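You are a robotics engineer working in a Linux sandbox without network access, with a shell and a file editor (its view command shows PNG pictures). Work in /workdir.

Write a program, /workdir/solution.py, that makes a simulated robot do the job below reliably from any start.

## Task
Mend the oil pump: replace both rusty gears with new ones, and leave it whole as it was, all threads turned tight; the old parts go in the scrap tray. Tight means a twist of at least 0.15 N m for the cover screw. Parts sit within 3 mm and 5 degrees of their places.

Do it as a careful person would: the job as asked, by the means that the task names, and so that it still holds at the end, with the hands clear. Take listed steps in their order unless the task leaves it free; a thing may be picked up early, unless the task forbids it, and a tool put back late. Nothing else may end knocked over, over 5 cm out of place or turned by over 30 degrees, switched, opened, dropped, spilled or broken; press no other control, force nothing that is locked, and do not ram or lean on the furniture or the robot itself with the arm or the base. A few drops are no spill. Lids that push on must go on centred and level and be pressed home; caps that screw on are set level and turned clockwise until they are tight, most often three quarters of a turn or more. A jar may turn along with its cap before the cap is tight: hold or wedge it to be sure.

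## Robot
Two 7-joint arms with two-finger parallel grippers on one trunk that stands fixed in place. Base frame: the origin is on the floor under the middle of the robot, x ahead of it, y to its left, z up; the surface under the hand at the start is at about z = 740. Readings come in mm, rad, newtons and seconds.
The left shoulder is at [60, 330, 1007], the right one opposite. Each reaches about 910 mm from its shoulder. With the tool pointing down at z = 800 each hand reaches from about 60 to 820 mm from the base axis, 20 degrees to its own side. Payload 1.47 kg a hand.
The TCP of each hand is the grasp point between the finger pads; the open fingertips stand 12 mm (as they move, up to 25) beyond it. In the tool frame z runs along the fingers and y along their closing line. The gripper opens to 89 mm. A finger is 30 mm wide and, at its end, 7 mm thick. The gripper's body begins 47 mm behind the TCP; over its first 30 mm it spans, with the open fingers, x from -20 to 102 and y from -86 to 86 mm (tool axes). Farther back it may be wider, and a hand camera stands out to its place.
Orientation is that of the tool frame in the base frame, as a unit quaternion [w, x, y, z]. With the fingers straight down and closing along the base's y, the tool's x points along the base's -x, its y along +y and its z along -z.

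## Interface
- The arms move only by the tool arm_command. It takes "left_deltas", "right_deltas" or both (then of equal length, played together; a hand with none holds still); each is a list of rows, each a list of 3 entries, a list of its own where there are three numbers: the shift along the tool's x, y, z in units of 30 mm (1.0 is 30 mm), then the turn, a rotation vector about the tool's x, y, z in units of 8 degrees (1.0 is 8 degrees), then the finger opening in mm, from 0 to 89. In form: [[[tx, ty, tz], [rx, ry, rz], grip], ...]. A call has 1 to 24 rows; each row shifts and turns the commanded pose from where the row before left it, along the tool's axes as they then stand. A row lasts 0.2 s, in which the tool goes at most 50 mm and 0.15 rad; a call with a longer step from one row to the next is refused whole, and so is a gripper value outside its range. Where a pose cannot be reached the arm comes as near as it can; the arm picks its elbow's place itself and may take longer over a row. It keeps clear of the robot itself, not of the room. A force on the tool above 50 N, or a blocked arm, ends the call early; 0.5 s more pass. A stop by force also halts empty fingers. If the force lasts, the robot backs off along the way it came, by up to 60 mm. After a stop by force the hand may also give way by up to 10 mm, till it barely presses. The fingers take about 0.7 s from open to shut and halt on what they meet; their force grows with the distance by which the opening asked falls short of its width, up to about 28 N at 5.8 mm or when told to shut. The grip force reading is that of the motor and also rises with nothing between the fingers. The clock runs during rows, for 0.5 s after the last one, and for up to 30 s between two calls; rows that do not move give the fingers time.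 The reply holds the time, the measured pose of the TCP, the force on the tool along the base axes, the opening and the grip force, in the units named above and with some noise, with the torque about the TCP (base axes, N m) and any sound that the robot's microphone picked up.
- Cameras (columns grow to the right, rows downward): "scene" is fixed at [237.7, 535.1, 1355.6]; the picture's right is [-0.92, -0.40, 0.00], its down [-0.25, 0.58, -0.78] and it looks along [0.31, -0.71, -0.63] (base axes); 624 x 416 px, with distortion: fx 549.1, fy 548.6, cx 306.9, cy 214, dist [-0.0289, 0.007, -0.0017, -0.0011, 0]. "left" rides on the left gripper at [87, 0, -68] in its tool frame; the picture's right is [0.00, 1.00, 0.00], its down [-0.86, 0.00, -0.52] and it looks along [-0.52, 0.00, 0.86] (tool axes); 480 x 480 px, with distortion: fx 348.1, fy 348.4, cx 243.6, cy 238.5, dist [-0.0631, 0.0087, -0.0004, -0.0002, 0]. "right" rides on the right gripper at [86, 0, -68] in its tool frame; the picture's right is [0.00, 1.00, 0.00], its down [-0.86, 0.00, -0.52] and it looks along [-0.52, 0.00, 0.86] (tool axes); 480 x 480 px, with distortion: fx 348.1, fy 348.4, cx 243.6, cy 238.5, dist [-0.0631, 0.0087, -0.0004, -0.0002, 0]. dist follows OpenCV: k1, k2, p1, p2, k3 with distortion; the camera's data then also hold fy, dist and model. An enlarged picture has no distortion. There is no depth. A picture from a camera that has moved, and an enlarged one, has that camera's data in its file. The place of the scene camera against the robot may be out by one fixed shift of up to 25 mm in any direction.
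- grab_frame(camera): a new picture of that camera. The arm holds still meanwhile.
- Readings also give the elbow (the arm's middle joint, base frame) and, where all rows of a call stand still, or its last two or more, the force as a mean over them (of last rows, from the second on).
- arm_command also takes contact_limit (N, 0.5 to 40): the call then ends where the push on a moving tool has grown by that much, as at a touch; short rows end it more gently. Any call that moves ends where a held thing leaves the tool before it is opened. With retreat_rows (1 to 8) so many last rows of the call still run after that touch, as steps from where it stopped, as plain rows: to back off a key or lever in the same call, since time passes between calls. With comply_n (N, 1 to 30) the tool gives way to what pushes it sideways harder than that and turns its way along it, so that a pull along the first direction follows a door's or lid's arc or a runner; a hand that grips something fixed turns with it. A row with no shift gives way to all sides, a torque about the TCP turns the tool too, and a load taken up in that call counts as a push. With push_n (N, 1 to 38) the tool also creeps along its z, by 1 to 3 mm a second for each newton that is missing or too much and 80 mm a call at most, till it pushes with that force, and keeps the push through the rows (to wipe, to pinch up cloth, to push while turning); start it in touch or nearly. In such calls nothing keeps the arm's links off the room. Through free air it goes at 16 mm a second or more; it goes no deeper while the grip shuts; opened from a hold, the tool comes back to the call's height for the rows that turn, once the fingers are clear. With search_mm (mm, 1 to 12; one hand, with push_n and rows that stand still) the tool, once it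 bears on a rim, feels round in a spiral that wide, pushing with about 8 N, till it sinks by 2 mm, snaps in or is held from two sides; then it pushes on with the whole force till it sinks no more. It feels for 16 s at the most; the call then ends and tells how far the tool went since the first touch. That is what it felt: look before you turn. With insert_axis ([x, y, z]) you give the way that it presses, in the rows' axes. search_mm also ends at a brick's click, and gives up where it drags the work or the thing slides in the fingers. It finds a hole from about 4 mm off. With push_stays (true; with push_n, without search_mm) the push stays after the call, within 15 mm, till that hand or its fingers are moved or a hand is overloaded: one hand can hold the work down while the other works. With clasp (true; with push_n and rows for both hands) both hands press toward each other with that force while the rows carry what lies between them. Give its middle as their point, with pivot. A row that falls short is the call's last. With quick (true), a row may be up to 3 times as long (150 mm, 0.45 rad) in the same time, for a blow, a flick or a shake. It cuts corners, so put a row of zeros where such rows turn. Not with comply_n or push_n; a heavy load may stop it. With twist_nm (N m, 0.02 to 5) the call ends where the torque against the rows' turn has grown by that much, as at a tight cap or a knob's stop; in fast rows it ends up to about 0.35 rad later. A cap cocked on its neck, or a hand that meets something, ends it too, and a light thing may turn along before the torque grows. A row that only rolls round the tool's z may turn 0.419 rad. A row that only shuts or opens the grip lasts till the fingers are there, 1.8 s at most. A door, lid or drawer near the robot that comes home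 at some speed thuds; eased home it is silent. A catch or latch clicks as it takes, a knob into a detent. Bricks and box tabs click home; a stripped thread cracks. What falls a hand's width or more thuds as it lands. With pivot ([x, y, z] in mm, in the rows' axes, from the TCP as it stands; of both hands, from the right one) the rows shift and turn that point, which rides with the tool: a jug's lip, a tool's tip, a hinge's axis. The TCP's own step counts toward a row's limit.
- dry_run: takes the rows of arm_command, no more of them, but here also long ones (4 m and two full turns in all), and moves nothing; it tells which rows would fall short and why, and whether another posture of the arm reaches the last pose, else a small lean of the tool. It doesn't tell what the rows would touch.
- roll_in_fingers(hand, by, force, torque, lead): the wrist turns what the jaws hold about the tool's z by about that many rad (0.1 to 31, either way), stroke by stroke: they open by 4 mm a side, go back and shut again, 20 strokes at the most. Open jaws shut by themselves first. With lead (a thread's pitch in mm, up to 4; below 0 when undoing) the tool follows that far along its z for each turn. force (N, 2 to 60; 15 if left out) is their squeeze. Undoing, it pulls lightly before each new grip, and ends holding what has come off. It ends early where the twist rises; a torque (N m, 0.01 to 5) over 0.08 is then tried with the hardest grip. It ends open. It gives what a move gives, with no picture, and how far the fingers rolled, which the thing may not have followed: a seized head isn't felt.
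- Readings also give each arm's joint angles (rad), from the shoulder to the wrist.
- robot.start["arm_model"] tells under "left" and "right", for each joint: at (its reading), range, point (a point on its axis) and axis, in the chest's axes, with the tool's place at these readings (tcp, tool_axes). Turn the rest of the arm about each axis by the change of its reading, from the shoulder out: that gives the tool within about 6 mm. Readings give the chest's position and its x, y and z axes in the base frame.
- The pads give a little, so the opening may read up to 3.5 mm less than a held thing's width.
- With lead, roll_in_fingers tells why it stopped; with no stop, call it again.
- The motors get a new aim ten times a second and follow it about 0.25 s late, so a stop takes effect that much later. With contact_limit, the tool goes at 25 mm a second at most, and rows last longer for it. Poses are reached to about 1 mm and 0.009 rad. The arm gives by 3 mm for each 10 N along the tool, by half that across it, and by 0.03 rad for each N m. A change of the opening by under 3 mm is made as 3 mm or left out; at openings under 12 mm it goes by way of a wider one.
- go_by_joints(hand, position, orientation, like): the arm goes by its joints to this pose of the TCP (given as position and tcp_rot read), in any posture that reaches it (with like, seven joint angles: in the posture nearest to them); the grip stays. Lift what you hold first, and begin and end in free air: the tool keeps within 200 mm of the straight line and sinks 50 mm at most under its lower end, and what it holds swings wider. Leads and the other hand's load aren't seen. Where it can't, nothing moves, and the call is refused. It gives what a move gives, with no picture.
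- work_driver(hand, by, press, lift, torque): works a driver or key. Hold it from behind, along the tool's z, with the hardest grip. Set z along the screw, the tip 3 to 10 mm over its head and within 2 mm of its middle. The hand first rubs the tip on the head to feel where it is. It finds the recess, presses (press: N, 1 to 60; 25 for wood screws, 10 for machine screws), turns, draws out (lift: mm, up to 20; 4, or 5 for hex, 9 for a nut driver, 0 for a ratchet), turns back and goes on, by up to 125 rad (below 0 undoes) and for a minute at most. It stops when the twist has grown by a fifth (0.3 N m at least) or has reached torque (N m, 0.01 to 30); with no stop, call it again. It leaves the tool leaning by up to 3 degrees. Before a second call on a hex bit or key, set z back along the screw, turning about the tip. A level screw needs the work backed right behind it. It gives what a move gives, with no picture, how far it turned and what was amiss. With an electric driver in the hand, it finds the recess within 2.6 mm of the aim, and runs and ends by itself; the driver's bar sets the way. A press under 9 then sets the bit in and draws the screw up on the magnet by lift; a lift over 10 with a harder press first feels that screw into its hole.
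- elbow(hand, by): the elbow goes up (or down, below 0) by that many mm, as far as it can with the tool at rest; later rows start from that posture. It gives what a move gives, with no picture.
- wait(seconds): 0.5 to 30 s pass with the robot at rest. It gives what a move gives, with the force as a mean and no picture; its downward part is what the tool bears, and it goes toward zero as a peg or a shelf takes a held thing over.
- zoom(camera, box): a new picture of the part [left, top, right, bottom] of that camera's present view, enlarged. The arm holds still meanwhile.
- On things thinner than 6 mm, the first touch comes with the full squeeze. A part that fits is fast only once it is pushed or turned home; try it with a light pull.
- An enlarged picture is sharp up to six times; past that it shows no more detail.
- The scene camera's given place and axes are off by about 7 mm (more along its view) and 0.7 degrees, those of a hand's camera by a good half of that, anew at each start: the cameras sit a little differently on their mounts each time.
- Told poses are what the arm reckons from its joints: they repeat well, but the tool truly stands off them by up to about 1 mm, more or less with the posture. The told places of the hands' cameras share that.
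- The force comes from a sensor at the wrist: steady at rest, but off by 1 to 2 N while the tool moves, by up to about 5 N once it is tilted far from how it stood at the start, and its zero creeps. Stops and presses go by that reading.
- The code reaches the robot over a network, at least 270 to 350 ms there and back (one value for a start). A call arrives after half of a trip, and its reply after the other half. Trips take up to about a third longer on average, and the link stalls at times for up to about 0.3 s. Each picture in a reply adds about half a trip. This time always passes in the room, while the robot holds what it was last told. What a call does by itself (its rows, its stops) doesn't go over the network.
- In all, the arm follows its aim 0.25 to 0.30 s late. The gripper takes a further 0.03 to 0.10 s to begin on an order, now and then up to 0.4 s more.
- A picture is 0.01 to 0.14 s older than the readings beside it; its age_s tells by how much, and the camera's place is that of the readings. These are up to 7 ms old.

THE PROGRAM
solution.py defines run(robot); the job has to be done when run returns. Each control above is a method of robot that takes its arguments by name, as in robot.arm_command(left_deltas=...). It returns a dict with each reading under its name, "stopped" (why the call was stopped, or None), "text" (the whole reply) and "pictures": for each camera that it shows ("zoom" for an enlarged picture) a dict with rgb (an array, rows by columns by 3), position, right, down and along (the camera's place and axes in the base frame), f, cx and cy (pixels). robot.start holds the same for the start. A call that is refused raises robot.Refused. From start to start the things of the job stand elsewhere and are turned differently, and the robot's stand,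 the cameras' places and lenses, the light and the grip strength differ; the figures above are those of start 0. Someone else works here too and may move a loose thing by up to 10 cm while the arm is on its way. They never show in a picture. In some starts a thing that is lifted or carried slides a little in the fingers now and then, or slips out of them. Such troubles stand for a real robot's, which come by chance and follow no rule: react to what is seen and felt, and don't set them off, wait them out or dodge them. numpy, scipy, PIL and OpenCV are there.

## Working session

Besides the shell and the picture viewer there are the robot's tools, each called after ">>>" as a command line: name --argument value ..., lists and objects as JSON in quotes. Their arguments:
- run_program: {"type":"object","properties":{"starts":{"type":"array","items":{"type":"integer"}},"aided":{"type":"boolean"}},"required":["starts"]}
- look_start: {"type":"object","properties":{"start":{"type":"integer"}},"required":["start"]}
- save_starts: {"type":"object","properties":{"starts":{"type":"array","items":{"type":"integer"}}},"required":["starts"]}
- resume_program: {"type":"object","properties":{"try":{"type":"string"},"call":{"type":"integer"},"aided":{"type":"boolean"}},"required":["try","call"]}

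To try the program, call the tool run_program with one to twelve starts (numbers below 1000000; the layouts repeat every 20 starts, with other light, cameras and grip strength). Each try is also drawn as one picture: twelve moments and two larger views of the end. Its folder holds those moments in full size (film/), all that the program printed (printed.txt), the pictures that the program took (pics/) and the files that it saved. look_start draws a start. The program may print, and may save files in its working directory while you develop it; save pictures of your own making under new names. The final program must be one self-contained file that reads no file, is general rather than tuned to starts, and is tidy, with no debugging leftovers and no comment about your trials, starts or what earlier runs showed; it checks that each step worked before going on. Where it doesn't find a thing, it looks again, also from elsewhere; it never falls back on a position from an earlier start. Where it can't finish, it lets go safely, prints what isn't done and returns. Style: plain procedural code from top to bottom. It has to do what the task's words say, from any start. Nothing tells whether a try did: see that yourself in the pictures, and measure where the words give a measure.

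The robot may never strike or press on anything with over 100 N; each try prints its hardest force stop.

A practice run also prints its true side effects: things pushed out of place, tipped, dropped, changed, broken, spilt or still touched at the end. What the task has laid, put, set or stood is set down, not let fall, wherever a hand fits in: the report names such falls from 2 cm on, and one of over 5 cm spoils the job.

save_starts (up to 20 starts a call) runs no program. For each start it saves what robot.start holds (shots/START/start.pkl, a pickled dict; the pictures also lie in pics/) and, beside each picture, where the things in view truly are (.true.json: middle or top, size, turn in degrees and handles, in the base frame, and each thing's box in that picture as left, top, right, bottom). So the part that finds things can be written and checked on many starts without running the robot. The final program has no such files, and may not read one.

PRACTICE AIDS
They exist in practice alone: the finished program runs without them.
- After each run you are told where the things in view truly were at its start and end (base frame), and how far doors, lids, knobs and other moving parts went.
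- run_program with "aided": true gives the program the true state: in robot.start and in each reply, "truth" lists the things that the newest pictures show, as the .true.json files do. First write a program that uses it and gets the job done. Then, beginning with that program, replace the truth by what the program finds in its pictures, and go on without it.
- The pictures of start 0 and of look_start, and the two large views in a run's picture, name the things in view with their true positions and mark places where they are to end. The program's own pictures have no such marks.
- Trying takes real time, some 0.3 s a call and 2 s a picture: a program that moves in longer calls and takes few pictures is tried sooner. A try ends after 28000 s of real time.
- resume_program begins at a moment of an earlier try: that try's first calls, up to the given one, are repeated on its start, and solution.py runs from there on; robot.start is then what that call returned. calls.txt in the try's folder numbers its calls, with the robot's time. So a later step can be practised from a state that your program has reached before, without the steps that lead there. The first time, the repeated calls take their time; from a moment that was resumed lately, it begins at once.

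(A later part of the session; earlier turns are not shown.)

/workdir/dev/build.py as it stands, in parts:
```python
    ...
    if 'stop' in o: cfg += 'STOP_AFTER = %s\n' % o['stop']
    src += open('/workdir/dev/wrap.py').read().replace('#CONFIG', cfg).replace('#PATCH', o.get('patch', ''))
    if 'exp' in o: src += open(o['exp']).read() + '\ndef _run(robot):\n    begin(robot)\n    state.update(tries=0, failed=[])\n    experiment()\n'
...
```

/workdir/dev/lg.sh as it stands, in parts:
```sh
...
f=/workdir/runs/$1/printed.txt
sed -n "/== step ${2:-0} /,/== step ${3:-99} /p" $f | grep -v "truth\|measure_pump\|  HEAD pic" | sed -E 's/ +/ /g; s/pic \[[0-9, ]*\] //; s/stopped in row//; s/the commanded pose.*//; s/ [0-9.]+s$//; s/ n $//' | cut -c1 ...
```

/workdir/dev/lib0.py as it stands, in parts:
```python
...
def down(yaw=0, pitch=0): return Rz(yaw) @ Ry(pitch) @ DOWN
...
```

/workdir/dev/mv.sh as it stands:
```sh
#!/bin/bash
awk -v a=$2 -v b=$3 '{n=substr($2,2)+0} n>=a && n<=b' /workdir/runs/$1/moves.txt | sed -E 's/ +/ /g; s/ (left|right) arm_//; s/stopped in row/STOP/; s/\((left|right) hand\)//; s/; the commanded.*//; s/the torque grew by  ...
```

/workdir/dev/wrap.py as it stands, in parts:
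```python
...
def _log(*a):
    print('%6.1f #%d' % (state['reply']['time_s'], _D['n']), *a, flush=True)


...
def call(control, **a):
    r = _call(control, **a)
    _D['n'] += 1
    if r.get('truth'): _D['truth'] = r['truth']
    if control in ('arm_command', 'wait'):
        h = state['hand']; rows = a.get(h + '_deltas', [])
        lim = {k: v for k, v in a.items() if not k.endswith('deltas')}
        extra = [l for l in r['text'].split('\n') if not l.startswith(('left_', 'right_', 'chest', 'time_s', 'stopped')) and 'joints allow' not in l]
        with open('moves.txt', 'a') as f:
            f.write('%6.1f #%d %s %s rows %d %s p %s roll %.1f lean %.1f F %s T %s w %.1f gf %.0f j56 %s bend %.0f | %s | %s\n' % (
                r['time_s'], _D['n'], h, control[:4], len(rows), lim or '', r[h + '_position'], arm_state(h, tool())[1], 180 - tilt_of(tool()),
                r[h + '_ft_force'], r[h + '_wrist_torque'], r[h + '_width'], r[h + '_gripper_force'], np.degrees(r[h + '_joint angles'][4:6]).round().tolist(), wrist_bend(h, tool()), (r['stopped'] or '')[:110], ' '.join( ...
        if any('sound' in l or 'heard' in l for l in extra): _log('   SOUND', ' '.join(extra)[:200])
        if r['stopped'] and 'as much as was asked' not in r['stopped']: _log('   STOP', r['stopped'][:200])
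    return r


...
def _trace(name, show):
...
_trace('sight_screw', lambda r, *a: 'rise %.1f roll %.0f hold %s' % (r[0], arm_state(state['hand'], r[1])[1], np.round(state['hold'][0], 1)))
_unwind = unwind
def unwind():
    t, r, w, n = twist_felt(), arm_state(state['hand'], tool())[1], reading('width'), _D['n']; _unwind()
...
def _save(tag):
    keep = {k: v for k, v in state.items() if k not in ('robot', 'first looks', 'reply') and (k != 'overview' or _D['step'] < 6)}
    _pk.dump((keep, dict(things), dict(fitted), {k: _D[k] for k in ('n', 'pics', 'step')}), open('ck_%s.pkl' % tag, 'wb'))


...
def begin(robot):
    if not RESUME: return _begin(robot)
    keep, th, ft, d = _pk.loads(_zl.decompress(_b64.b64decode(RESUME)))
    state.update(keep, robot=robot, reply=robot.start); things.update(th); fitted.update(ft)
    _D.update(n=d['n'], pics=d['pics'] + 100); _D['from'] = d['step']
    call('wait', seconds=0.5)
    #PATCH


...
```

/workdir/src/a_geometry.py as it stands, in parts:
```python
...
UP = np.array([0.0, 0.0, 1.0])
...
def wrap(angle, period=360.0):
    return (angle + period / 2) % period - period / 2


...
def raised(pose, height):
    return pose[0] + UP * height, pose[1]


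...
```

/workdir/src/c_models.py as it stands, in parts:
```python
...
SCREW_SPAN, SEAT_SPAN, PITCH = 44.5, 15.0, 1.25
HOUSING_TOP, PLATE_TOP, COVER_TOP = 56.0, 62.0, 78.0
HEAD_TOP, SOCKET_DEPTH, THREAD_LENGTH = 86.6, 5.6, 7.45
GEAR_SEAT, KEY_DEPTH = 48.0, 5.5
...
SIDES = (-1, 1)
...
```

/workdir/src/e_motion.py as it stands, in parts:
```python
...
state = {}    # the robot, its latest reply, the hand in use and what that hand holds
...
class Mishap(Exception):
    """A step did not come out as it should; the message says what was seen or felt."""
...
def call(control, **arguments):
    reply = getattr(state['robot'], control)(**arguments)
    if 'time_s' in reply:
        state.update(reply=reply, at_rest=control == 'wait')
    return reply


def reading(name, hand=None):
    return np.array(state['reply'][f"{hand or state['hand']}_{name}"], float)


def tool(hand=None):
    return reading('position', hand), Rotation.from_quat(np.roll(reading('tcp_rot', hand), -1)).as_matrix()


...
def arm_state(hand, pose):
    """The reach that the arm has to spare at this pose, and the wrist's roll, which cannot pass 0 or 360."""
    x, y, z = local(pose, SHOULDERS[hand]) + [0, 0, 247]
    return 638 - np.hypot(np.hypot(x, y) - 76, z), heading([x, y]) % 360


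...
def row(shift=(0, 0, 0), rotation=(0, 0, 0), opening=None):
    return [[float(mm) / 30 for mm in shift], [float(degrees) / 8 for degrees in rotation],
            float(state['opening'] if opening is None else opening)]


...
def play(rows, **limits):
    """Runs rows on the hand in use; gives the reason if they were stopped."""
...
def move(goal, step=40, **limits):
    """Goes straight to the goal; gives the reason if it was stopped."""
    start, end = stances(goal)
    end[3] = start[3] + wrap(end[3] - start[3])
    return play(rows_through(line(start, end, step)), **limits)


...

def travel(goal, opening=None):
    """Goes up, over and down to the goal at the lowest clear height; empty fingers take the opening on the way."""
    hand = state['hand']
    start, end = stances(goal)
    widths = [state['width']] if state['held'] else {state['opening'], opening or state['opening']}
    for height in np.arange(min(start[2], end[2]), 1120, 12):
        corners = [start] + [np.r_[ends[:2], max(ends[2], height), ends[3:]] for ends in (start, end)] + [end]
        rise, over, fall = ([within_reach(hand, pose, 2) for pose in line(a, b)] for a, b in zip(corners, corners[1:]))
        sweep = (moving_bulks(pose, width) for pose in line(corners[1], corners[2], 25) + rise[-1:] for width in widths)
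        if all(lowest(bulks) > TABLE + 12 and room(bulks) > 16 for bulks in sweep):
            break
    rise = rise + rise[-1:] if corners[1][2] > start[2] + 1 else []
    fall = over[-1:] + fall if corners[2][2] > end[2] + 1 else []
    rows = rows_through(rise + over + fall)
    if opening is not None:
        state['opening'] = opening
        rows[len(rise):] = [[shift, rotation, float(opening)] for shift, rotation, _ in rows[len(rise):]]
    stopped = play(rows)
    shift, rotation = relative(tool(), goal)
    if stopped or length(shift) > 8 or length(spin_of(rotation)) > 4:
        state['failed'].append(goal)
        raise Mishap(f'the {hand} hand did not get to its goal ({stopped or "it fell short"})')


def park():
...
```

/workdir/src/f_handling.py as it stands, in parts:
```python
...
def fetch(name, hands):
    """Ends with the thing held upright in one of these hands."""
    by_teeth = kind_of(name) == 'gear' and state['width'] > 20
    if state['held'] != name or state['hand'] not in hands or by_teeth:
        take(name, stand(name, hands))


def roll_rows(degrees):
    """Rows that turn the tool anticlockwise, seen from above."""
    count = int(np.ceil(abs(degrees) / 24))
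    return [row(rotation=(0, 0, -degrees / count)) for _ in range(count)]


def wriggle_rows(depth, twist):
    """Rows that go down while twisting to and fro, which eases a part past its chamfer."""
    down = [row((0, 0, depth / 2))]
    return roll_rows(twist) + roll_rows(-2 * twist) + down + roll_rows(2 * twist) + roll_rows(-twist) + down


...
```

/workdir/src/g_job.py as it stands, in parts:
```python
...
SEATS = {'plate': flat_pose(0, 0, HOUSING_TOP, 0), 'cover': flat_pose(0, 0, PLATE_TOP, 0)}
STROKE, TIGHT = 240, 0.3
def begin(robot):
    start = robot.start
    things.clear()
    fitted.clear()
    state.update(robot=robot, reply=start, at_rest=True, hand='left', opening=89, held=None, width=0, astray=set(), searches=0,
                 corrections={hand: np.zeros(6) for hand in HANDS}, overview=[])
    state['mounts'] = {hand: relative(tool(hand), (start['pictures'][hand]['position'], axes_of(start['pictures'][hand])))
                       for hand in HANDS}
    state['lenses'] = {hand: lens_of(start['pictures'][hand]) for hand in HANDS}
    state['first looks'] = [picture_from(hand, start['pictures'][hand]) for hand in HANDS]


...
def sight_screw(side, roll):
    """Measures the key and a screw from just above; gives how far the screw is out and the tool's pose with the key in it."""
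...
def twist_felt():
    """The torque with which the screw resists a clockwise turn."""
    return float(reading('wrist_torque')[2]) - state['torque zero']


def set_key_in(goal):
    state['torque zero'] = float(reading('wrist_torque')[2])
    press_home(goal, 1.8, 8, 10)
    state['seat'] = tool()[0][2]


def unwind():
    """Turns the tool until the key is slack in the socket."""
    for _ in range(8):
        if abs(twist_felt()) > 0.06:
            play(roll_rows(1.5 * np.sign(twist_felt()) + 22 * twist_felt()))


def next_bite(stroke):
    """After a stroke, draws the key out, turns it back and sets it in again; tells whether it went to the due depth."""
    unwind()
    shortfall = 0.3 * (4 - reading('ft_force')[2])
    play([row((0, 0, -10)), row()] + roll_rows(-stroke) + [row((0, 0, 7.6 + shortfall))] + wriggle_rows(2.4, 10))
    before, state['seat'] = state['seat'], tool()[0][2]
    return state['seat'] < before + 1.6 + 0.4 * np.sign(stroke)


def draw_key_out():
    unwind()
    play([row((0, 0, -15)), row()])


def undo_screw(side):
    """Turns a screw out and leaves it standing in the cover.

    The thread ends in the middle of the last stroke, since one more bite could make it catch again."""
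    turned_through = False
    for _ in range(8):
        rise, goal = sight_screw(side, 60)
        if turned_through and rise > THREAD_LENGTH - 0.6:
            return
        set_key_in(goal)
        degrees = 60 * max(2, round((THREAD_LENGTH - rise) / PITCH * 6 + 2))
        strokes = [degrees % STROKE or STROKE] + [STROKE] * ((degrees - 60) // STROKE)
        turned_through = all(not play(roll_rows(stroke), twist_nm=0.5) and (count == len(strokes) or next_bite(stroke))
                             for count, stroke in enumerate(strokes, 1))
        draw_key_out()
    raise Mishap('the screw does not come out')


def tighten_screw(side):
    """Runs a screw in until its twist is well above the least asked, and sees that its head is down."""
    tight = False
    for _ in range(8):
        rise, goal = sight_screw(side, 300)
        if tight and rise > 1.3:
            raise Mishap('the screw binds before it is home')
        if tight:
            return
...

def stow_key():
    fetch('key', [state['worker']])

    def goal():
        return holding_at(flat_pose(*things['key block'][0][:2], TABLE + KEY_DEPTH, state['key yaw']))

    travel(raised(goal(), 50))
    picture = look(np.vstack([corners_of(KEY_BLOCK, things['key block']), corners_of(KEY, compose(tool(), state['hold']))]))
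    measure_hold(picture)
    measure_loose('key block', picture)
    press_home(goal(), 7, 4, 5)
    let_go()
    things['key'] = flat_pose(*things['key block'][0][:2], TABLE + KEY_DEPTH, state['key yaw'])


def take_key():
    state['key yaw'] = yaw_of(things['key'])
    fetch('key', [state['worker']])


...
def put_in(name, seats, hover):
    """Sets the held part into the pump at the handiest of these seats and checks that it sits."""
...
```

```bash
cd /workdir && W=230 dev/mv.sh 025_start7 368 378; echo; W=230 dev/mv.sh 025_start7 438 446; echo;  W=230 dev/mv.sh 025_start7 344 356
```

```text
 811.9 #369 rows 4 p [598.7,25.0,921.1] roll 326.6 lean 0.1 F [0.3,0.9,0.6] T [-0.16,0.05,-0.02] w 15.6 gf 22 j56 [21.0,73.0] bend 71 | | 
 815.7 #370 rows 14 {'cl': 8} p [598.7,23.8,889.8] roll 327.2 lean 0.4 F [0.8,3.0,3.6] T [-0.01,-0.02,-0.01] w 15.6 gf 22 j56 [21.0,68.0] bend 65 | | 
 817.0 #371 rows 10 {'twist_nm': 0.3} p [598.3,24.6,889.1] roll 314.8 lean 0.3 F [1.4,1.8,1.7] T [-0.17,-0.01,0.02] w 15.6 gf 22 j56 [23.0,69.0] bend 65 | STOP 3 : twist
 818.3 #372 rows 2 p [596.4,24.1,889.7] roll 314.6 lean 0.4 F [5.1,3.1,-17.1] T [-0.04,-0.07,0.26] w 16.1 gf 22 j56 [23.0,70.0] bend 66 | | 
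 819.7 #373 rows 7 p [595.1,24.5,902.0] roll 315.0 lean 0.6 F [1.2,1.4,-0.5] T [-0.15,-0.02,0.04] w 16.1 gf 22 j56 [22.0,71.0] bend 68 | STOP 3 : the force on the tool passed its limit at 50 N (the readings are from after the | st
 821.1 #374 rows 6 p [591.5,25.0,913.0] roll 315.2 lean 0.8 F [1.8,1.2,3.9] T [-0.15,-0.12,0.0] w 16.1 gf 22 j56 [21.0,72.0] bend 70 | STOP 3 : the force on the tool passed its limit at 50 N (the readings are from after the | stop
 823.4 #375 rows 6 p [597.1,23.7,920.3] roll 300.0 lean 0.7 F [0.4,0.5,0.5] T [-0.09,0.05,0.0] w 16.1 gf 22 j56 [22.0,74.0] bend 71 | | stops so far: 2,the hardest at 50 N
 824.8 #376 right wait rows 0 {'seconds': 0.5} p [597.2,23.7,920.7] roll 300.1 lean 0.7 F [0.2,0.6,0.4] T [-0.12,0.03,-0.01] w 16.1 gf 22 j56 [22.0,74.0] bend 71 | | stops so far: 2,the hardest at 50 N

 943.5 #438 rows 3 p [597.9,25.0,920.3] roll 316.0 lean 0.2 F [1.1,0.5,0.3] T [-0.12,0.16,-0.02] w 15.6 gf 22 j56 [12.0,71.0] bend 70 | | stops so far: 2,the hardest at 50 N
 947.2 #439 rows 14 {'cl': 8} p [598.3,25.0,889.3] roll 316.0 lean 0.3 F [-1.0,0.0,5.3] T [-0.22,0.11,-0.01] w 15.6 gf 22 j56 [13.0,67.0] bend 66 | | stops so far: 2,the hardest at 50 N
 948.5 #440 rows 10 {'twist_nm': 0.3} p [597.3,25.4,888.3] roll 304.2 lean 0.2 F [1.5,1.2,0.2] T [-0.05,-0.05,0.03] w 15.6 gf 21 j56 [14.0,67.0] bend 65 | STOP 3 : twist
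 950.0 #441 rows 2 p [596.1,24.1,888.9] roll 303.8 lean 0.4 F [8.0,5.0,-19.5] T [0.0,0.02,0.28] w 16.1 gf 23 j56 [14.0,68.0] bend 66 | | stops so far: 2,the hardest at 50 N
 952.2 #442 rows 6 p [598.5,25.7,939.4] roll 299.5 lean 0.5 F [0.4,0.8,0.3] T [-0.14,0.06,-0.02] w 16.1 gf 22 j56 [13.0,74.0] bend 73 | | stops so far: 2,the hardest at 50 N
 953.7 #443 rows 3 p [597.8,25.1,923.1] roll 300.0 lean 0.3 F [1.1,0.9,0.4] T [-0.13,0.14,-0.01] w 16.1 gf 22 j56 [14.0,72.0] bend 71 | | stops so far: 2,the hardest at 50 N
 955.1 #444 right wait rows 0 {'seconds': 0.5} p [597.8,24.7,922.8] roll 300.0 lean 0.3 F [0.7,0.7,0.4] T [-0.13,0.1,-0.01] w 16.1 gf 22 j56 [13.0,72.0] bend 70 | | stops so far: 2,the hardest at 50 N

 768.0 #344 rows 10 {'twist_nm': 0.3} p [599.4,24.7,890.5] roll 31.5 lean 0.1 F [1.1,0.0,0.9] T [-0.19,0.0,0.01] w 15.6 gf 22 j56 [59.0,85.0] bend 66 | | 
 772.7 #345 rows 19 p [599.6,24.7,890.4] roll 271.5 lean 0.1 F [1.6,-0.4,2.3] T [-0.17,-0.01,-0.01] w 15.6 gf 22 j56 [31.0,72.0] bend 66 | | 
 774.2 #346 rows 10 {'twist_nm': 0.3} p [599.2,24.8,890.4] roll 239.4 lean 0.3 F [1.6,0.9,1.5] T [-0.12,-0.03,-0.08] w 15.6 gf 22 j56 [34.0,73.0] bend 66 | STOP 3 : twist
 775.4 #347 rows 1 p [599.3,24.8,890.4] roll 236.5 lean 0.2 F [0.8,0.8,1.1] T [-0.17,0.05,-0.01] w 15.6 gf 21 j56 [35.0,73.0] bend 66 | | 
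 776.7 #348 rows 2 p [599.3,24.5,905.5] roll 236.5 lean 0.2 F [0.4,0.7,0.5] T [-0.13,0.06,-0.01] w 15.6 gf 22 j56 [34.0,75.0] bend 68 | | 
 780.3 #349 rows 12 p [598.6,23.9,923.6] roll 299.7 lean 0.1 F [0.3,0.8,0.4] T [-0.16,0.06,0.01] w 15.6 gf 22 j56 [26.0,75.0] bend 71 | | 
 781.8 #350 right wait rows 0 {'seconds': 0.5} p [598.8,24.1,923.6] roll 299.7 lean 0.1 F [0.2,1.0,0.4] T [-0.18,0.02,0.01] w 15.6 gf 22 j56 [26.0,75.0] bend 71 | | 
 784.6 #353 rows 1 p [598.7,24.1,921.2] roll 295.2 lean 0.0 F [0.1,0.7,0.4] T [-0.12,0.02,-0.01] w 15.6 gf 22 j56 [26.0,74.0] bend 70 | | 
 788.3 #354 rows 14 {'cl': 8} p [599.5,24.6,890.2] roll 295.2 lean 0.0 F [-1.1,-0.4,5.9] T [-0.2,0.19,-0.01] w 15.6 gf 23 j56 [27.0,70.0] bend 66 | | 
 789.6 #355 rows 10 {'twist_nm': 0.3} p [599.2,25.1,890.1] roll 281.5 lean 0.1 F [0.6,2.1,1.5] T [-0.11,0.13,-0.02] w 15.6 gf 22 j56 [29.0,71.0] bend 66 | STOP 3 : twist
 790.9 #356 rows 2 p [599.8,24.9,905.2] roll 281.0 lean 0.1 F [0.1,0.9,0.5] T [-0.15,0.01,-0.02] w 15.6 gf 21 j56 [28.0,73.0] bend 68 | | 
```

```bash
cd /workdir && for r in 025_start10 025_start7 025_start1 025_start4; do echo $r; grep -E "measure_pump .*PUMP_COVERED|HEAD pic|sight_screw rise|press_home key|== step (9|10|22|23) " runs/$r/printed.txt | sed -E 's/ +/ /g; s/pic \[[0-9, ]*\] //; s/ [0-9.]+s$//; s/tilt.*//' | cut -c1-110 | awk '/== step/{n=0} {n++} n<=9' | head -40; done
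```

```text
025_start10
 119.2 #58 == step 9 undo_screw (-1,) real 225
 128.2 #63 measure_pump PUMP_COVERED share 0.81 [600.8, -119.9, 740.0] yaw -89.4 
 128.2 #63 sight_screw HEAD share 0.92 [600.1, -75.4, 826.8] yaw -0.0 
 128.2 #63 sight_screw rise 0.2 roll 36 hold [-0.5 -0.5 69.3]
 135.2 #65 press_home key calls 2 off [ 0.3 -0.3 -0.3] tip [ 0.2 -0.1 -0.3] lean 0.0 F [-1.4 -0.3 3.4]
 213.6 #90 measure_pump PUMP_COVERED share 0.77 [601.0, -119.9, 740.0] yaw -89.4 
 213.6 #90 sight_screw HEAD share 0.89 [600.1, -75.4, 834.5] yaw -0.0 
 213.6 #90 sight_screw rise 7.9 roll 39 hold [-0.1 -0.1 69. ]
 213.6 #90 == step 10 undo_screw (1,) real 460
 218.8 #94 measure_pump PUMP_COVERED share 0.75 [599.8, -119.8, 739.9] yaw -89.5 
 218.8 #94 sight_screw HEAD share 0.93 [600.1, -164.3, 826.5] yaw 0.0 
 218.8 #94 sight_screw rise -0.1 roll 42 hold [-0.1 -0.1 69.1]
 225.7 #96 press_home key calls 2 off [ 0. 0.3 -0. ] tip [-0.1 0.1 -0. ] lean 0.0 F [-0.8 0.2 3.8]
 304.8 #121 measure_pump PUMP_COVERED share 0.74 [599.5, -119.7, 739.9] yaw -89.4 
 304.8 #121 sight_screw HEAD share 0.87 [599.5, -164.2, 833.7] yaw 0.0 
 304.8 #121 sight_screw rise 7.1 roll 45 hold [ 0.2 -0.1 68.7]
 321.8 #127 press_home key calls 2 off [-0.3 -0.3 -0.3] tip [-0.2 -0.2 -0.3] lean 0.7 F [0. 0.1 0.4]
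 599.8 #273 == step 22 tighten_screw (-1,) real 1211
 605.5 #277 measure_pump PUMP_COVERED share 0.59 [600.5, -120.2, 738.9] yaw -89.4 
 605.5 #277 sight_screw HEAD share 0.89 [600.0, -75.7, 833.2] yaw 0.0 
 605.5 #277 sight_screw rise 7.8 roll 278 hold [-0.1 0.3 70.1]
 611.6 #279 press_home key calls 2 off [-0.3 0.1 -0.4] tip [ 0.1 -0.4 -0.4] lean 0.0 F [ 0.1 -2.1 4.3]
 687.7 #304 measure_pump PUMP_COVERED share 0.58 [600.4, -120.0, 739.0] yaw -89.4 
 687.7 #304 sight_screw HEAD share 0.92 [600.0, -75.5, 826.0] yaw -0.0 
 687.7 #304 sight_screw rise 0.4 roll 303 hold [-0.4 0.1 70.3]
 693.9 #306 press_home key calls 2 off [ 0.1 -0.3 -0.9] tip [ 0.2 -0.3 -0.9] lean 0.0 F [ 1.2 -1.1 3.2]
 783.6 #360 == step 23 tighten_screw (1,) real 1659
 788.6 #364 measure_pump PUMP_COVERED share 0.66 [598.8, -119.7, 740.2] yaw -89.5 
 788.6 #364 sight_screw HEAD share 0.90 [599.3, -164.0, 835.2] yaw 0.0 
 788.6 #364 sight_screw rise 8.3 roll 285 hold [-0.3 0. 70.5]
 794.2 #366 press_home key calls 2 off [ 0.6 -1. -2.3] tip [ 0.8 -1.2 -2.3] lean 0.0 F [ 2.1 -0.9 0.7]
 806.4 #373 measure_pump PUMP_COVERED share 0.65 [599.1, -119.7, 740.1] yaw -89.5 
 806.4 #373 sight_screw HEAD share 0.90 [599.6, -164.1, 834.1] yaw 0.0 
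 806.4 #373 sight_screw rise 7.4 roll 285 hold [ 0. -0.3 70.6]
 819.2 #379 press_home key calls 6 off [ 0.5 -0.6 -2.4] tip [ 1. -0.7 -2.4] lean 0.0 F [-1.4 -0.4 3.2]
025_start7
 229.5 #112 == step 9 undo_screw (-1,) real 416
 235.1 #116 measure_pump PUMP_COVERED share 0.83 [598.9, -19.8, 739.9] yaw -90.4 
 235.1 #116 sight_screw HEAD share 0.94 [599.2, 24.6, 826.7] yaw 0.0 
 235.1 #116 sight_screw rise 0.2 roll 86 hold [-0.3 0.3 69.2]
 242.4 #118 press_home key calls 2 off [ 0.5 -0.5 -0.2] tip [ 0.3 -0.4 -0.2] lean 0.0 F [-0.7 -0.2 4.6]
 324.2 #143 measure_pump PUMP_COVERED share 0.80 [599.0, -19.9, 739.9] yaw -90.4 
 324.2 #143 sight_screw HEAD share 0.92 [599.1, 24.6, 834.4] yaw 0.0 
 324.2 #143 sight_screw rise 7.9 roll 88 hold [ 0.1 0. 68.8]
 324.2 #143 == step 10 undo_screw (1,) real 632
 329.6 #147 measure_pump PUMP_COVERED share 0.71 [599.7, -19.6, 740.0] yaw -90.5 
 329.6 #147 sight_screw HEAD share 0.94 [599.3, -64.1, 826.5] yaw -0.0 
 329.6 #147 sight_screw rise -0.2 roll 33 hold [ 0. 0. 68.8]
 336.7 #149 press_home key calls 2 off [ 0.3 -0.3 0.2] tip [ 0.1 -0.4 0.2] lean 0.0 F [-1.3 -0.9 5.6]
 364.3 #160 measure_pump PUMP_COVERED share 0.73 [599.5, -19.7, 740.1] yaw -90.5 
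 364.3 #160 sight_screw HEAD share 0.91 [599.1, -64.2, 828.8] yaw -0.0 
 364.3 #160 sight_screw rise 2.1 roll 87 hold [-0.2 0.5 68.6]
 371.1 #162 press_home key calls 2 off [ 0.4 -1. 0.2] tip [ 0.5 -0.6 0.2] lean 0.0 F [-1.3 0.5 4.4]
 685.5 #320 == step 22 tighten_screw (-1,) real 1389
 697.1 #325 measure_pump PUMP_COVERED share 0.64 [598.8, -20.0, 739.6] yaw -90.6 
 697.1 #325 sight_screw HEAD share 0.88 [599.3, 24.7, 834.3] yaw 0.0 
 697.1 #325 sight_screw rise 8.1 roll 271 hold [-0.4 0.3 68.9]
 703.6 #327 press_home key calls 2 off [ 0.3 -0.2 -0.3] tip [ 0.3 -0.1 -0.3] lean 0.0 F [-0.2 0.4 3.5]
 781.8 #352 measure_pump PUMP_COVERED share 0.65 [598.9, -20.1, 739.6] yaw -90.6 
 781.8 #352 sight_screw HEAD share 0.92 [599.4, 24.6, 826.8] yaw -0.0 
 781.8 #352 sight_screw rise 0.6 roll 295 hold [-0.2 0.4 69.3]
 788.3 #354 press_home key calls 2 off [ 0.4 0.2 -0.2] tip [ 0.4 0.2 -0.2] lean 0.0 F [-1.1 -0.4 5.9]
1040.9 #489 == step 23 tighten_screw (1,) real 2282
1046.2 #493 measure_pump PUMP_COVERED share 0.67 [599.2, -19.5, 739.7] yaw -90.3 
1046.2 #493 sight_screw HEAD share 0.92 [599.0, -63.9, 834.8] yaw 0.0 
1046.2 #493 sight_screw rise 8.5 roll 320 hold [ 0.5 0.2 69.4]
1052.4 #495 press_home key calls 2 off [ 0.5 -0.4 -0.6] tip [ 0.7 -0.1 -0.6] lean 0.0 F [-0.1 0.5 3.3]
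1132.1 #520 measure_pump PUMP_COVERED share 0.70 [599.2, -19.8, 739.8] yaw -90.2 
1132.1 #520 sight_screw HEAD share 0.92 [599.1, -64.2, 827.3] yaw -0.0 
1132.1 #520 sight_screw rise 0.9 roll 286 hold [ 0.9 0.4 69.5]
1138.8 #522 press_home key calls 2 off [ 0.2 0. -0.7] tip [ 0.3 -0. -0.7] lean 0.0 F [0.2 0.7 2.4]
025_start1
 229.0 #111 == step 9 undo_screw (-1,) real 416
 234.4 #115 measure_pump PUMP_COVERED share 0.73 [600.9, 80.7, 739.8] yaw -90.1 
 234.4 #115 sight_screw HEAD share 0.90 [600.8, 125.3, 826.4] yaw -0.0 
 234.4 #115 sight_screw rise -0.0 roll 82 hold [-0.8 -0.2 69.2]
 241.2 #117 press_home key calls 2 off [ 0. -0.6 0.1] tip [-0.3 -0.3 0.1] lean 0.0 F [-0.5 0.4 3.9]
 322.2 #142 measure_pump PUMP_COVERED share 0.69 [601.0, 80.8, 739.8] yaw -90.0 
 322.2 #142 sight_screw HEAD share 0.89 [600.9, 125.3, 834.0] yaw 0.0 
 322.2 #142 sight_screw rise 7.6 roll 87 hold [-0.9 0.2 69.3]
 322.2 #142 == step 10 undo_screw (1,) real 629
 327.6 #146 measure_pump PUMP_COVERED share 0.70 [601.0, 80.6, 739.6] yaw -90.0 
 327.6 #146 sight_screw HEAD share 0.90 [601.0, 36.2, 826.0] yaw 0.0 
 327.6 #146 sight_screw rise -0.3 roll 90 hold [-1. 0.2 69.3]
 338.7 #150 press_home key calls 4 off [ 0.1 -0.1 0.7] tip [ 0.2 -0.2 0.7] lean 0.0 F [-0.8 0.5 2.9]
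 358.3 #159 measure_pump PUMP_COVERED share 0.69 [600.6, 80.7, 739.8] yaw -90.0 
 358.3 #159 sight_screw HEAD share 0.90 [600.5, 36.3, 827.6] yaw 0.0 
 358.3 #159 sight_screw rise 1.2 roll 80 hold [-0.9 0. 69.3]
 365.0 #161 press_home key calls 2 off [0.3 0. 0.4] tip [ 0.2 -0.4 0.4] lean 0.0 F [-2.1 1.3 7.1]
025_start4
 221.9 #108 == step 9 undo_screw (-1,) real 391
 226.8 #112 measure_pump PUMP_COVERED share 0.72 [549.9, 80.1, 739.8] yaw -90.3 
 226.8 #112 sight_screw HEAD share 0.90 [550.1, 124.6, 826.3] yaw 0.0 
 226.8 #112 sight_screw rise -0.1 roll 84 hold [-0.4 0. 68.7]
 233.7 #114 press_home key calls 2 off [ 0.3 -0.2 0.5] tip [ 0.1 -0.1 0.5] lean 0.0 F [-1.9 0.5 5.9]
 304.8 #137 measure_pump PUMP_COVERED share 0.70 [549.9, 79.9, 739.8] yaw -90.3 
 304.8 #137 sight_screw HEAD share 0.88 [550.1, 124.5, 833.4] yaw -0.0 
 304.8 #137 sight_screw rise 7.0 roll 76 hold [-0.5 0.1 68.5]
 314.9 #141 press_home key calls 4 off [ 0.2 0. -0. ] tip [ 0.3 -0.1 -0. ] lean 0.0 F [-1.3 -0.1 4.3]
 329.7 #148 == step 10 undo_screw (1,) real 629
 334.9 #152 measure_pump PUMP_COVERED share 0.68 [550.5, 80.1, 739.7] yaw -90.3 
 334.9 #152 sight_screw HEAD share 0.91 [550.2, 35.6, 826.2] yaw -0.0 
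 334.9 #152 sight_screw rise -0.1 roll 31 hold [-0.5 -0.1 68.3]
 342.1 #154 press_home key calls 2 off [-0.2 -0.4 0.2] tip [-0.2 -0.1 0.2] lean 0.0 F [-0.2 -0.3 0.9]
 421.4 #179 measure_pump PUMP_COVERED share 0.68 [550.3, 80.0, 739.8] yaw -90.3 
 421.4 #179 sight_screw HEAD share 0.88 [550.0, 35.6, 833.3] yaw -0.0 
 421.4 #179 sight_screw rise 6.9 roll 32 hold [-0.1 0.1 68.3]
 434.1 #184 press_home key calls 2 off [ 0.9 -0.5 -0.1] tip [ 1.2 -0.2 -0.1] lean 0.1 F [ 0.1 -0.4 0.8]
```

```bash
cd /workdir && cat runs/027_start1/printed.txt | cut -c1-130 | sed -E 's/ +/ /g' | head -70; echo; grep -c SHORT runs/026_start4/printed.txt runs/027_start*/printed.txt
```

```text
joints
l start 3.0 [ 344.8 186.4 1108.3] roll 27 [61, -34, -23, 121, -13, 90, -139] [ 18. 447. 1277.] 
l 6.5 [600.6 80.3 906.2] roll 50 [51, 31, -34, 90, 19, 64, -142] [ 201. 201. 1236.] 
l JOINTS 8.9 [600.7 80.3 905.8] roll 50 [28, 27, -4, 91, 3, 62, -132] [ 221. 248. 1244.] 
l 16.7 [601.1 80.2 905.7] roll 290 [58, 34, -43, 90, 25, 66, 95] [ 195. 183. 1228.] 
l JOINTS 18.5 [601.3 80.4 905.8] roll 290 [32, 28, -9, 90, 4, 63, 107] [ 219. 241. 1243.] 
l 26.6 [ 449.9 209.9 1090.7] roll 25 [20, -14, -3, 111, 0, 83, -155] [ 44. 338. 1304.] 
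l 29.3 [ 279.8 399.7 1079.5] roll 50 [-1, -50, -9, 137, -7, 92, -120] [-131. 335. 1235.] 
l 32.4 [399.4 129.3 870.8] roll 35 [27, -6, 3, 141, 1, 45, -146] [ 76. 318. 1304.] 
l 36.4 [401.1 130.6 869.2] roll 160 [20, -6, 11, 141, 2, 45, -21] [ 77. 314. 1304.] 
l 38.7 [620.3 259.1 871. ] roll 160 [8, 24, -1, 102, 0, 54, -20] [ 224. 308. 1255.] 
l 41.2 [399.6 298.7 870.3] roll 100 [5, -17, 1, 151, 0, 45, -80] [ 26. 332. 1303.] 
l 45.9 [550.6 0.3 898.1] roll 280 [25, 28, 10, 92, -6, 62, 104] [ 220. 243. 1243.] 
l 48.5 [ 482.8 -136.3 870.7] roll 237 [32, 38, 21, 82, -14, 63, 65] [ 235. 198. 1208.] 
l 52.5 [400.4 130.5 869.3] roll 100 [-5, -7, 35, 141, 6, 45, -84] [ 67. 300. 1303.] 
l JOINTS 54.3 [400. 130.9 869.1] roll 100 [28, -6, 2, 142, 0, 44, -80] [ 77. 319. 1304.] 
l 58.2 [ 485.4 -136.3 869.2] roll 237 [50, 37, -3, 81, 2, 62, 56] [ 203. 165. 1209.] 
l 62.4 [ 279.1 401.1 1077.5] roll 50 [38, -62, -28, 136, -25, 101, -94] [-110. 495. 1187.] 
l 66.1 [599. -21.1 917.5] roll 60 [54, 42, -33, 71, 22, 73, -131] [ 216. 161. 1196.] 
l JOINTS 67.8 [599. -21.3 917.6] roll 60 [35, 37, -2, 72, 1, 71, -121] [ 242. 206. 1207.] 
r start 72.3 [ 280.4 -399.8 1079.5] roll 328 [6, -51, -13, 137, -10, 93, -134] [-132. -361. 1232.] 
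r 76.6 [600. -80.4 906.3] roll 310 [24, 27, 1, 90, -1, 63, -130] [ 225. -256. 1244.] 
r 85.1 [600. -81.4 903.7] roll 70 [54, 32, -37, 91, 21, 64, 97] [ 198. -194. 1233.] 
r JOINTS 86.8 [599.7 -81.7 903.4] roll 70 [32, 27, -8, 92, 4, 61, 107] [ 217. -243. 1244.] 
r 95.0 [ 450.2 -210.5 1089.6] roll 335 [19, -14, -2, 111, 0, 82, -155] [ 44. -338. 1304.] 
r 98.3 [ 280.8 -399.3 1079.4] roll 310 [-1, -49, -9, 137, -7, 92, -120] [-129. -334. 1237.] 
r 101.3 [ 401.8 -130.5 870.4] roll 325 [27, -6, 4, 141, 0, 45, -145] [ 78. -317. 1304.] 
r 106.2 [ 399.1 -131. 870.2] roll 200 [19, -6, 11, 141, 2, 45, -21] [ 75. -314. 1304.] 
r 108.5 [ 620.8 -260.6 869.8] roll 200 [7, 24, 0, 102, 0, 54, -20] [ 224. -310. 1254.] 
r 111.0 [ 399.1 -299.3 869.7] roll 260 [4, -17, 1, 151, 0, 45, -80] [ 27. -331. 1303.] 
r 115.8 [550.3 -0.4 899.6] roll 80 [25, 27, 11, 93, -6, 61, 104] [ 218. -246. 1245.] 
r 118.0 [485.2 136. 871.9] roll 123 [32, 38, 22, 81, -15, 63, 65] [ 236. -197. 1207.] 
r 121.9 [ 399.9 -129.8 869.2] roll 260 [-6, -8, 36, 141, 7, 45, -85] [ 67. -300. 1303.] 
r JOINTS 123.7 [ 400.1 -129.3 869.3] roll 260 [29, -6, 1, 141, 0, 45, -80] [ 78. -318. 1304.] 
r 127.6 [482.6 135.4 869.9] roll 123 [49, 36, -1, 82, 1, 62, 56] [ 203. -169. 1212.] 
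r 132.5 [ 281.4 -400.2 1078.9] roll 310 [38, -61, -28, 135, -25, 101, -94] [-108. -493. 1191.] 
r 136.3 [599.4 20.1 918.8] roll 300 [54, 41, -32, 72, 21, 73, -131] [ 216. -163. 1198.] 
r JOINTS 138.8 [599.5 20. 918.5] roll 300 [35, 37, -3, 72, 1, 70, -120] [ 241. -206. 1208.] 
 138.8 #41 END real 164

runs/026_start4/printed.txt:3
runs/027_start1/printed.txt:0
runs/027_start4/printed.txt:0
```

```bash
cd /workdir && cat runs/027_start4/printed.txt | cut -c1-130 | sed -E 's/ +/ /g' | head -60
```

```text
elbow
l start 2.7 [ 337.3 199.4 1117.7] roll 25 [63, -37, -24, 121, -14, 93, -138] [ 16. 461. 1271.] 
l 5.4 [600.8 80.1 905.9] roll 50 [53, 32, -36, 90, 20, 65, -142] [ 199. 196. 1233.] 
l ELBOW 6.7 [600.1 80.1 905.1] roll 50 [45, 29, -25, 91, 14, 63, -138] [ 206. 215. 1240.] 
l 14.4 [600.3 80.5 905.7] roll 290 [71, 46, -65, 88, 43, 74, 85] [ 179. 132. 1194.] 
l ELBOW 16.2 [599.8 79.6 906.1] roll 290 [47, 30, -28, 90, 15, 64, 100] [ 205. 210. 1238.] 
l 24.3 [ 451.1 210.2 1086.9] roll 24 [37, -14, -17, 111, -4, 82, -152] [ 51. 356. 1303.] 
l 26.9 [ 278.1 400. 1081.2] roll 50 [14, -53, -17, 136, -14, 95, -110] [-134. 394. 1224.] 
l 30.0 [401.1 129.5 869.4] roll 35 [46, -6, -16, 141, -2, 45, -144] [ 84. 325. 1304.] 
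l 34.1 [399.9 130.6 869.6] roll 160 [37, -6, -6, 141, -1, 45, -19] [ 79. 323. 1304.] 
l 36.4 [620. 258.9 870.4] roll 160 [23, 25, -18, 102, 9, 55, -26] [ 221. 279. 1252.] 
l 38.8 [399.1 300.3 869. ] roll 100 [22, -17, -17, 151, -7, 45, -74] [ 29. 358. 1302.] 
l 43.7 [551.3 0.3 900.3] roll 280 [37, 27, -4, 92, 2, 61, 99] [ 204. 225. 1245.] 
l 46.0 [ 484.8 -136.2 870.7] roll 237 [43, 36, 6, 82, -4, 62, 59] [ 214. 178. 1211.] 
l 49.8 [398.3 130.4 869.8] roll 100 [17, -6, 13, 141, 3, 45, -82] [ 73. 313. 1304.] 
l 53.7 [ 485.2 -136.9 868.6] roll 237 [42, 37, 8, 81, -5, 63, 60] [ 218. 177. 1208.] 
l 58.6 [ 281.4 401.9 1078.2] roll 50 [28, -57, -25, 136, -21, 98, -101] [-122. 453. 1208.] 
l 62.4 [600.4 -20.4 920.5] roll 60 [47, 39, -21, 72, 14, 71, -127] [ 226. 181. 1205.] 
r start 66.1 [ 279.5 -400. 1080.1] roll 327 [17, -53, -19, 136, -15, 95, -126] [-131. -407. 1222.] 
r 70.4 [599.3 -79.4 904.7] roll 310 [34, 28, -11, 91, 5, 62, -133] [ 216. -237. 1243.] 
r 78.9 [599.2 -79.5 904. ] roll 70 [64, 38, -52, 90, 32, 67, 91] [ 187. -164. 1219.] 
r ELBOW 80.7 [599.4 -79.5 903.8] roll 70 [34, 27, -11, 91, 6, 62, 106] [ 215. -238. 1244.] 
r 88.9 [ 449.7 -209.4 1089.9] roll 335 [22, -14, -4, 111, -1, 82, -154] [ 44. -341. 1304.] 
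r 91.6 [ 278.4 -398.9 1080.4] roll 310 [1, -50, -11, 137, -8, 93, -119] [-131. -342. 1235.] 
r 94.4 [ 400.9 -131. 869.4] roll 325 [29, -6, 1, 141, 0, 45, -145] [ 79. -318. 1304.] 
r 98.5 [ 400.3 -130.2 869.6] roll 200 [22, -6, 9, 141, 1, 45, -21] [ 75. -315. 1304.] 
r 100.9 [ 619.7 -259.8 869.1] roll 200 [9, 24, -2, 102, 1, 54, -21] [ 224. -306. 1254.] 
r 103.5 [ 399.8 -299.8 869.6] roll 260 [6, -17, -1, 151, -1, 45, -80] [ 27. -335. 1303.] 
r 108.2 [551.2 0. 899. ] roll 80 [26, 27, 9, 92, -5, 61, 103] [ 218. -243. 1244.] 
r 110.6 [483.9 136.6 870.6] roll 123 [33, 38, 20, 82, -14, 63, 65] [ 234. -195. 1207.] 
r 114.5 [ 399. -130.5 869.9] roll 260 [-1, -8, 31, 142, 6, 45, -85] [ 67. -303. 1303.] 
r ELBOW 115.6 [ 399. -130.6 870. ] roll 260 [-1, -7, 31, 141, 6, 45, -84] [ 67. -303. 1303.] 
r 119.6 [483.4 136.5 868.4] roll 123 [32, 39, 22, 81, -15, 63, 65] [ 237. -196. 1205.] 
r 124.5 [ 279.3 -399.7 1078.2] roll 310 [14, -53, -18, 137, -14, 94, -110] [-134. -394. 1224.] 
r 129.0 [598.1 19.9 919.8] roll 300 [34, 37, -2, 73, 1, 70, -121] [ 240. -209. 1210.] 
 129.0 #38 END real 150
```

```bash
cd /workdir && python3 - <<'EOF'
import re
def sub(path, old, new):
    s = open(path).read(); assert s.count(old) == 1, (path, old, s.count(old)); open(path, 'w').write(s.replace(old, new))
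sub('src/e_motion.py', '''def travel(goal, opening=None):
    """Goes up, over and down to the goal at the lowest clear height; empty fingers take the opening on the way."""
    hand = state['hand']
''', '''def raise_elbow():
    """Rolling the wrist lets the elbow drift aside, which brings the shoulder near its limit."""
    if abs(reading('joint angles')[2]) > 0.5:
        call('elbow', hand=state['hand'], by=250)


def travel(goal, opening=None):
    """Goes up, over and down to the goal at the lowest clear height; empty fingers take the opening on the way."""
    hand = state['hand']
    raise_elbow()
''')
sub('src/e_motion.py', '''({stopped or "it fell short"})')
''', '''({stopped or "it fell short"})')
    raise_elbow()
''')
sub('src/f_handling.py', '''def roll_rows(degrees):
    """Rows that turn the tool anticlockwise, seen from above."""
    count = int(np.ceil(abs(degrees) / 24))
''', '''def roll_rows(degrees, step=24):
    """Rows that turn the tool anticlockwise, seen from above."""
    count = int(np.ceil(abs(degrees) / step))
''')
s = open('src/g_job.py').read()
a, b = s.index('def next_bite(stroke):'), s.index('def stow_key():')
s = s[:a] + '''def next_bite(stroke):
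    """After a stroke, draws the key out, turns it back and sets it in again; tells whether it went to the due depth."""
    unwind()
    shortfall = 0.3 * (4 - reading('ft_force')[2])
    play([row((0, 0, -10)), row()] + roll_rows(-stroke) + [row((0, 0, 7.6 + shortfall))] + wriggle_rows(2.4, 10))
    state['seat'] += PITCH * stroke / 360
    return tool()[0][2] < state['seat'] + 1.5


def draw_key_out():
    """A key that sticks in the socket is worked loose, not torn out."""
    height = tool()[0][2] + 15
    for _ in range(8):
        unwind()
        if not move(raised(tool(), height - tool()[0][2]), contact_limit=12):
            return
        if reading('ft_force')[2] < -5:
            play([row((0, 0, 2))] + roll_rows(6) + roll_rows(-6))
    raise Mishap('the key sticks in the screw')


def undo_screw(side):
    """Turns a screw out and leaves it standing in the cover.

    The thread ends in the middle of the last stroke, since one more bite could make it catch again."""
    turned_through = False
    for _ in range(8):
        rise, goal = sight_screw(side, 60)
        rise -= state['home rise'].setdefault(side, np.clip(rise, -0.6, 0.6))
        if turned_through and rise > THREAD_LENGTH - 1.3:
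            return
        set_key_in(goal)
        degrees = 60 * max(2, round((THREAD_LENGTH - rise) / PITCH * 6 + 2))
        strokes = [degrees % STROKE or STROKE] + [STROKE] * ((degrees - 60) // STROKE)
        turned_through = all(not play(roll_rows(stroke), twist_nm=0.5) and (count == len(strokes) or next_bite(stroke))
                             for count, stroke in enumerate(strokes, 1))
        draw_key_out()
    raise Mishap('the screw does not come out')


def snug():
    """Turns on in small steps; tells whether the twist got high enough before the wrist's end."""
    for _ in range(30):
        if twist_felt() < TIGHT and arm_state(state['hand'], tool())[1] > 15:
            play(roll_rows(-3 - 20 * (TIGHT - twist_felt())))
    return twist_felt() >= TIGHT


def tighten_screw(side):
    """Runs a screw in until its twist is well above the least asked, and sees that its head is down."""
    tight = False
    for _ in range(8):
        rise, goal = sight_screw(side, 300)
        if tight and rise > 2:
            undo_screw(side)
            raise Mishap('the screw binds before it is home')
        if tight:
            return
        set_key_in(goal)
        for _ in range(13):
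            if play(roll_rows(-STROKE, 12), twist_nm=0.12) or twist_felt() > 0.12:
                tight = snug()
                break
            if not next_bite(-STROKE):
                break
        draw_key_out()
    raise Mishap('the screw does not go down')


''' + s[b:]
s = s.replace("THREAD_LENGTH = 86.6, 5.6, 7.45", "THREAD_LENGTH = 86.6, 5.6, 7.5")
s = s.replace('''    state['first looks'] =''', '''    state['home rise'] = {}
    state['first looks'] =''')
open('src/g_job.py', 'w').write(s)
sub('src/c_models.py', '86.6, 5.6, 7.45', '86.6, 5.6, 7.5')
sub('dev/wrap.py', "np.degrees(r[h + '_joint angles'][4:6]).round().tolist()", "np.degrees(r[h + '_joint angles']).round().astype(int).tolist()")
sub('dev/wrap.py', "j56 %s bend %.0f", "j %s bend %.0f")
sub('dev/wrap.py', "if control in ('arm_command', 'wait'):", "if control in ('arm_command', 'wait', 'elbow'):")
sub('dev/wrap.py', "    state.update(keep, robot=robot, reply=robot.start);", "    state.update({'home rise': {}}); state.update(keep, robot=robot, reply=robot.start);")
sub('dev/wrap.py', "_unwind = unwind\n", "_trace('snug', lambda r: '%s T %.2f roll %.0f w %.1f' % (r, twist_felt(), arm_state(state['hand'], tool())[1], reading('width')))\n_unwind = unwind\n")
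EOF
cat > dev/x7.py <<'EOF'

def experiment():
    def roll(): return arm_state(state['hand'], tool())[1]
    def back(deg):
        r0 = roll()
        s = play(roll_rows(deg, 8), twist_nm=0.15)
        _log('   acw', deg, 'BLOCKED' if s else 'free', 'turned %.0f' % (roll() - r0), 'z %.1f' % tool()[0][2], 'F', reading('ft_force'), 'T %.2f' % twist_felt())
        return s
    def fwd(deg):
        play(roll_rows(-deg, 12))
        _log('   cw', deg, 'z %.1f' % tool()[0][2], 'F', reading('ft_force'), 'T %.2f' % twist_felt())
    rise, goal = sight_screw(1, 220)
    set_key_in(goal)
    blocked = back(40)
    if blocked:
        unwind()
        play([row((0, 0, -2))]); _log('lifted 2', reading('ft_force'))
        blocked = back(40)
        unwind()
        play([row((0, 0, 2))])
    for deg in (20, 40, 60, 90, 120, 180):
        if not blocked: break
        fwd(deg)
        blocked = back(deg + 50)
        unwind()
    draw_key_out()
    rise, goal = sight_screw(1, 160)
    set_key_in(goal)
    for deg in (5, 10, 15, 20):
        fwd(deg)
        blocked = back(deg + 25)
        unwind()
        if blocked: break
    draw_key_out()
    sight_screw(1, 60)
    stow_key()
    try:
        fetch('cover', [state['worker']])
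        _log('COVER CAME UP')
        put_in('cover', [SEATS['cover']], 30)
    except Mishap as e:
        _log('MISHAP', e)
    take_key()
    _save('k')
    for side in SIDES:
        tighten_screw(side)
    rise, goal = sight_screw(-1, 300)
    set_key_in(goal)
    for _ in range(12):
        play(roll_rows(-2.5)); _log('recheck roll %.1f T %.2f' % (roll(), twist_felt()))
        if twist_felt() > 0.42: break
    draw_key_out()
EOF
python3 dev/build.py dev resume=runs/025_start1/ck_10.pkl exp=dev/x7.py; sed -n 190,200p runs/025_start1/calls.txt | cut -c1-150; W=150 dev/mv.sh 025_start1 193 198
```

```text
1676 lines
190 446.5 s arm_command
191 449.6 s arm_command
192 451.0 s arm_command
193 454.3 s arm_command
194 455.4 s arm_command
195 456.5 s arm_command
196 457.8 s arm_command
197 459.7 s arm_command
198 461.0 s wait
199 461.4 s zoom
200 461.9 s zoom
 454.3 #193 rows 12 p [600.0,35.3,897.7] roll 70.6 lean 0.1 F [-2.1,0.9,4.9] T [0.0,0.06,-0.17] w 15.6 gf 28 j56 [5.0,63.0] bend 63 | | 
 455.4 #194 rows 10 {'twist_nm': 0.5} p [600.4,36.0,897.3] roll 71.7 lean 0.3 F [0.1,1.7,0.5] T [-0.05,-0.02,-0.52] w 16.1 gf 28 j56 [5.0,63.0] bend 6
 456.5 #195 rows 1 p [600.4,36.0,897.3] roll 60.5 lean 0.2 F [-0.1,0.3,-0.1] T [-0.04,0.02,0.0] w 15.6 gf 28 j56 [4.0,63.0] bend 63 | | 
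 457.8 #196 rows 2 p [600.3,35.8,912.6] roll 59.9 lean 0.2 F [-0.1,0.5,-0.7] T [-0.06,0.0,0.0] w 15.6 gf 28 j56 [3.0,65.0] bend 65 | | 
 459.7 #197 rows 5 p [600.2,35.3,925.5] roll 60.4 lean 0.1 F [0.1,0.1,-0.2] T [-0.01,0.03,0.0] w 15.6 gf 28 j56 [3.0,67.0] bend 67 | | 
 461.0 #198 left wait rows 0 {'seconds': 0.5} p [600.0,35.1,925.1] roll 60.4 lean 0.1 F [0.1,0.0,-0.2] T [0.0,0.03,0.0] w 15.6 gf 28 j56 [3.0,67.0] be
```

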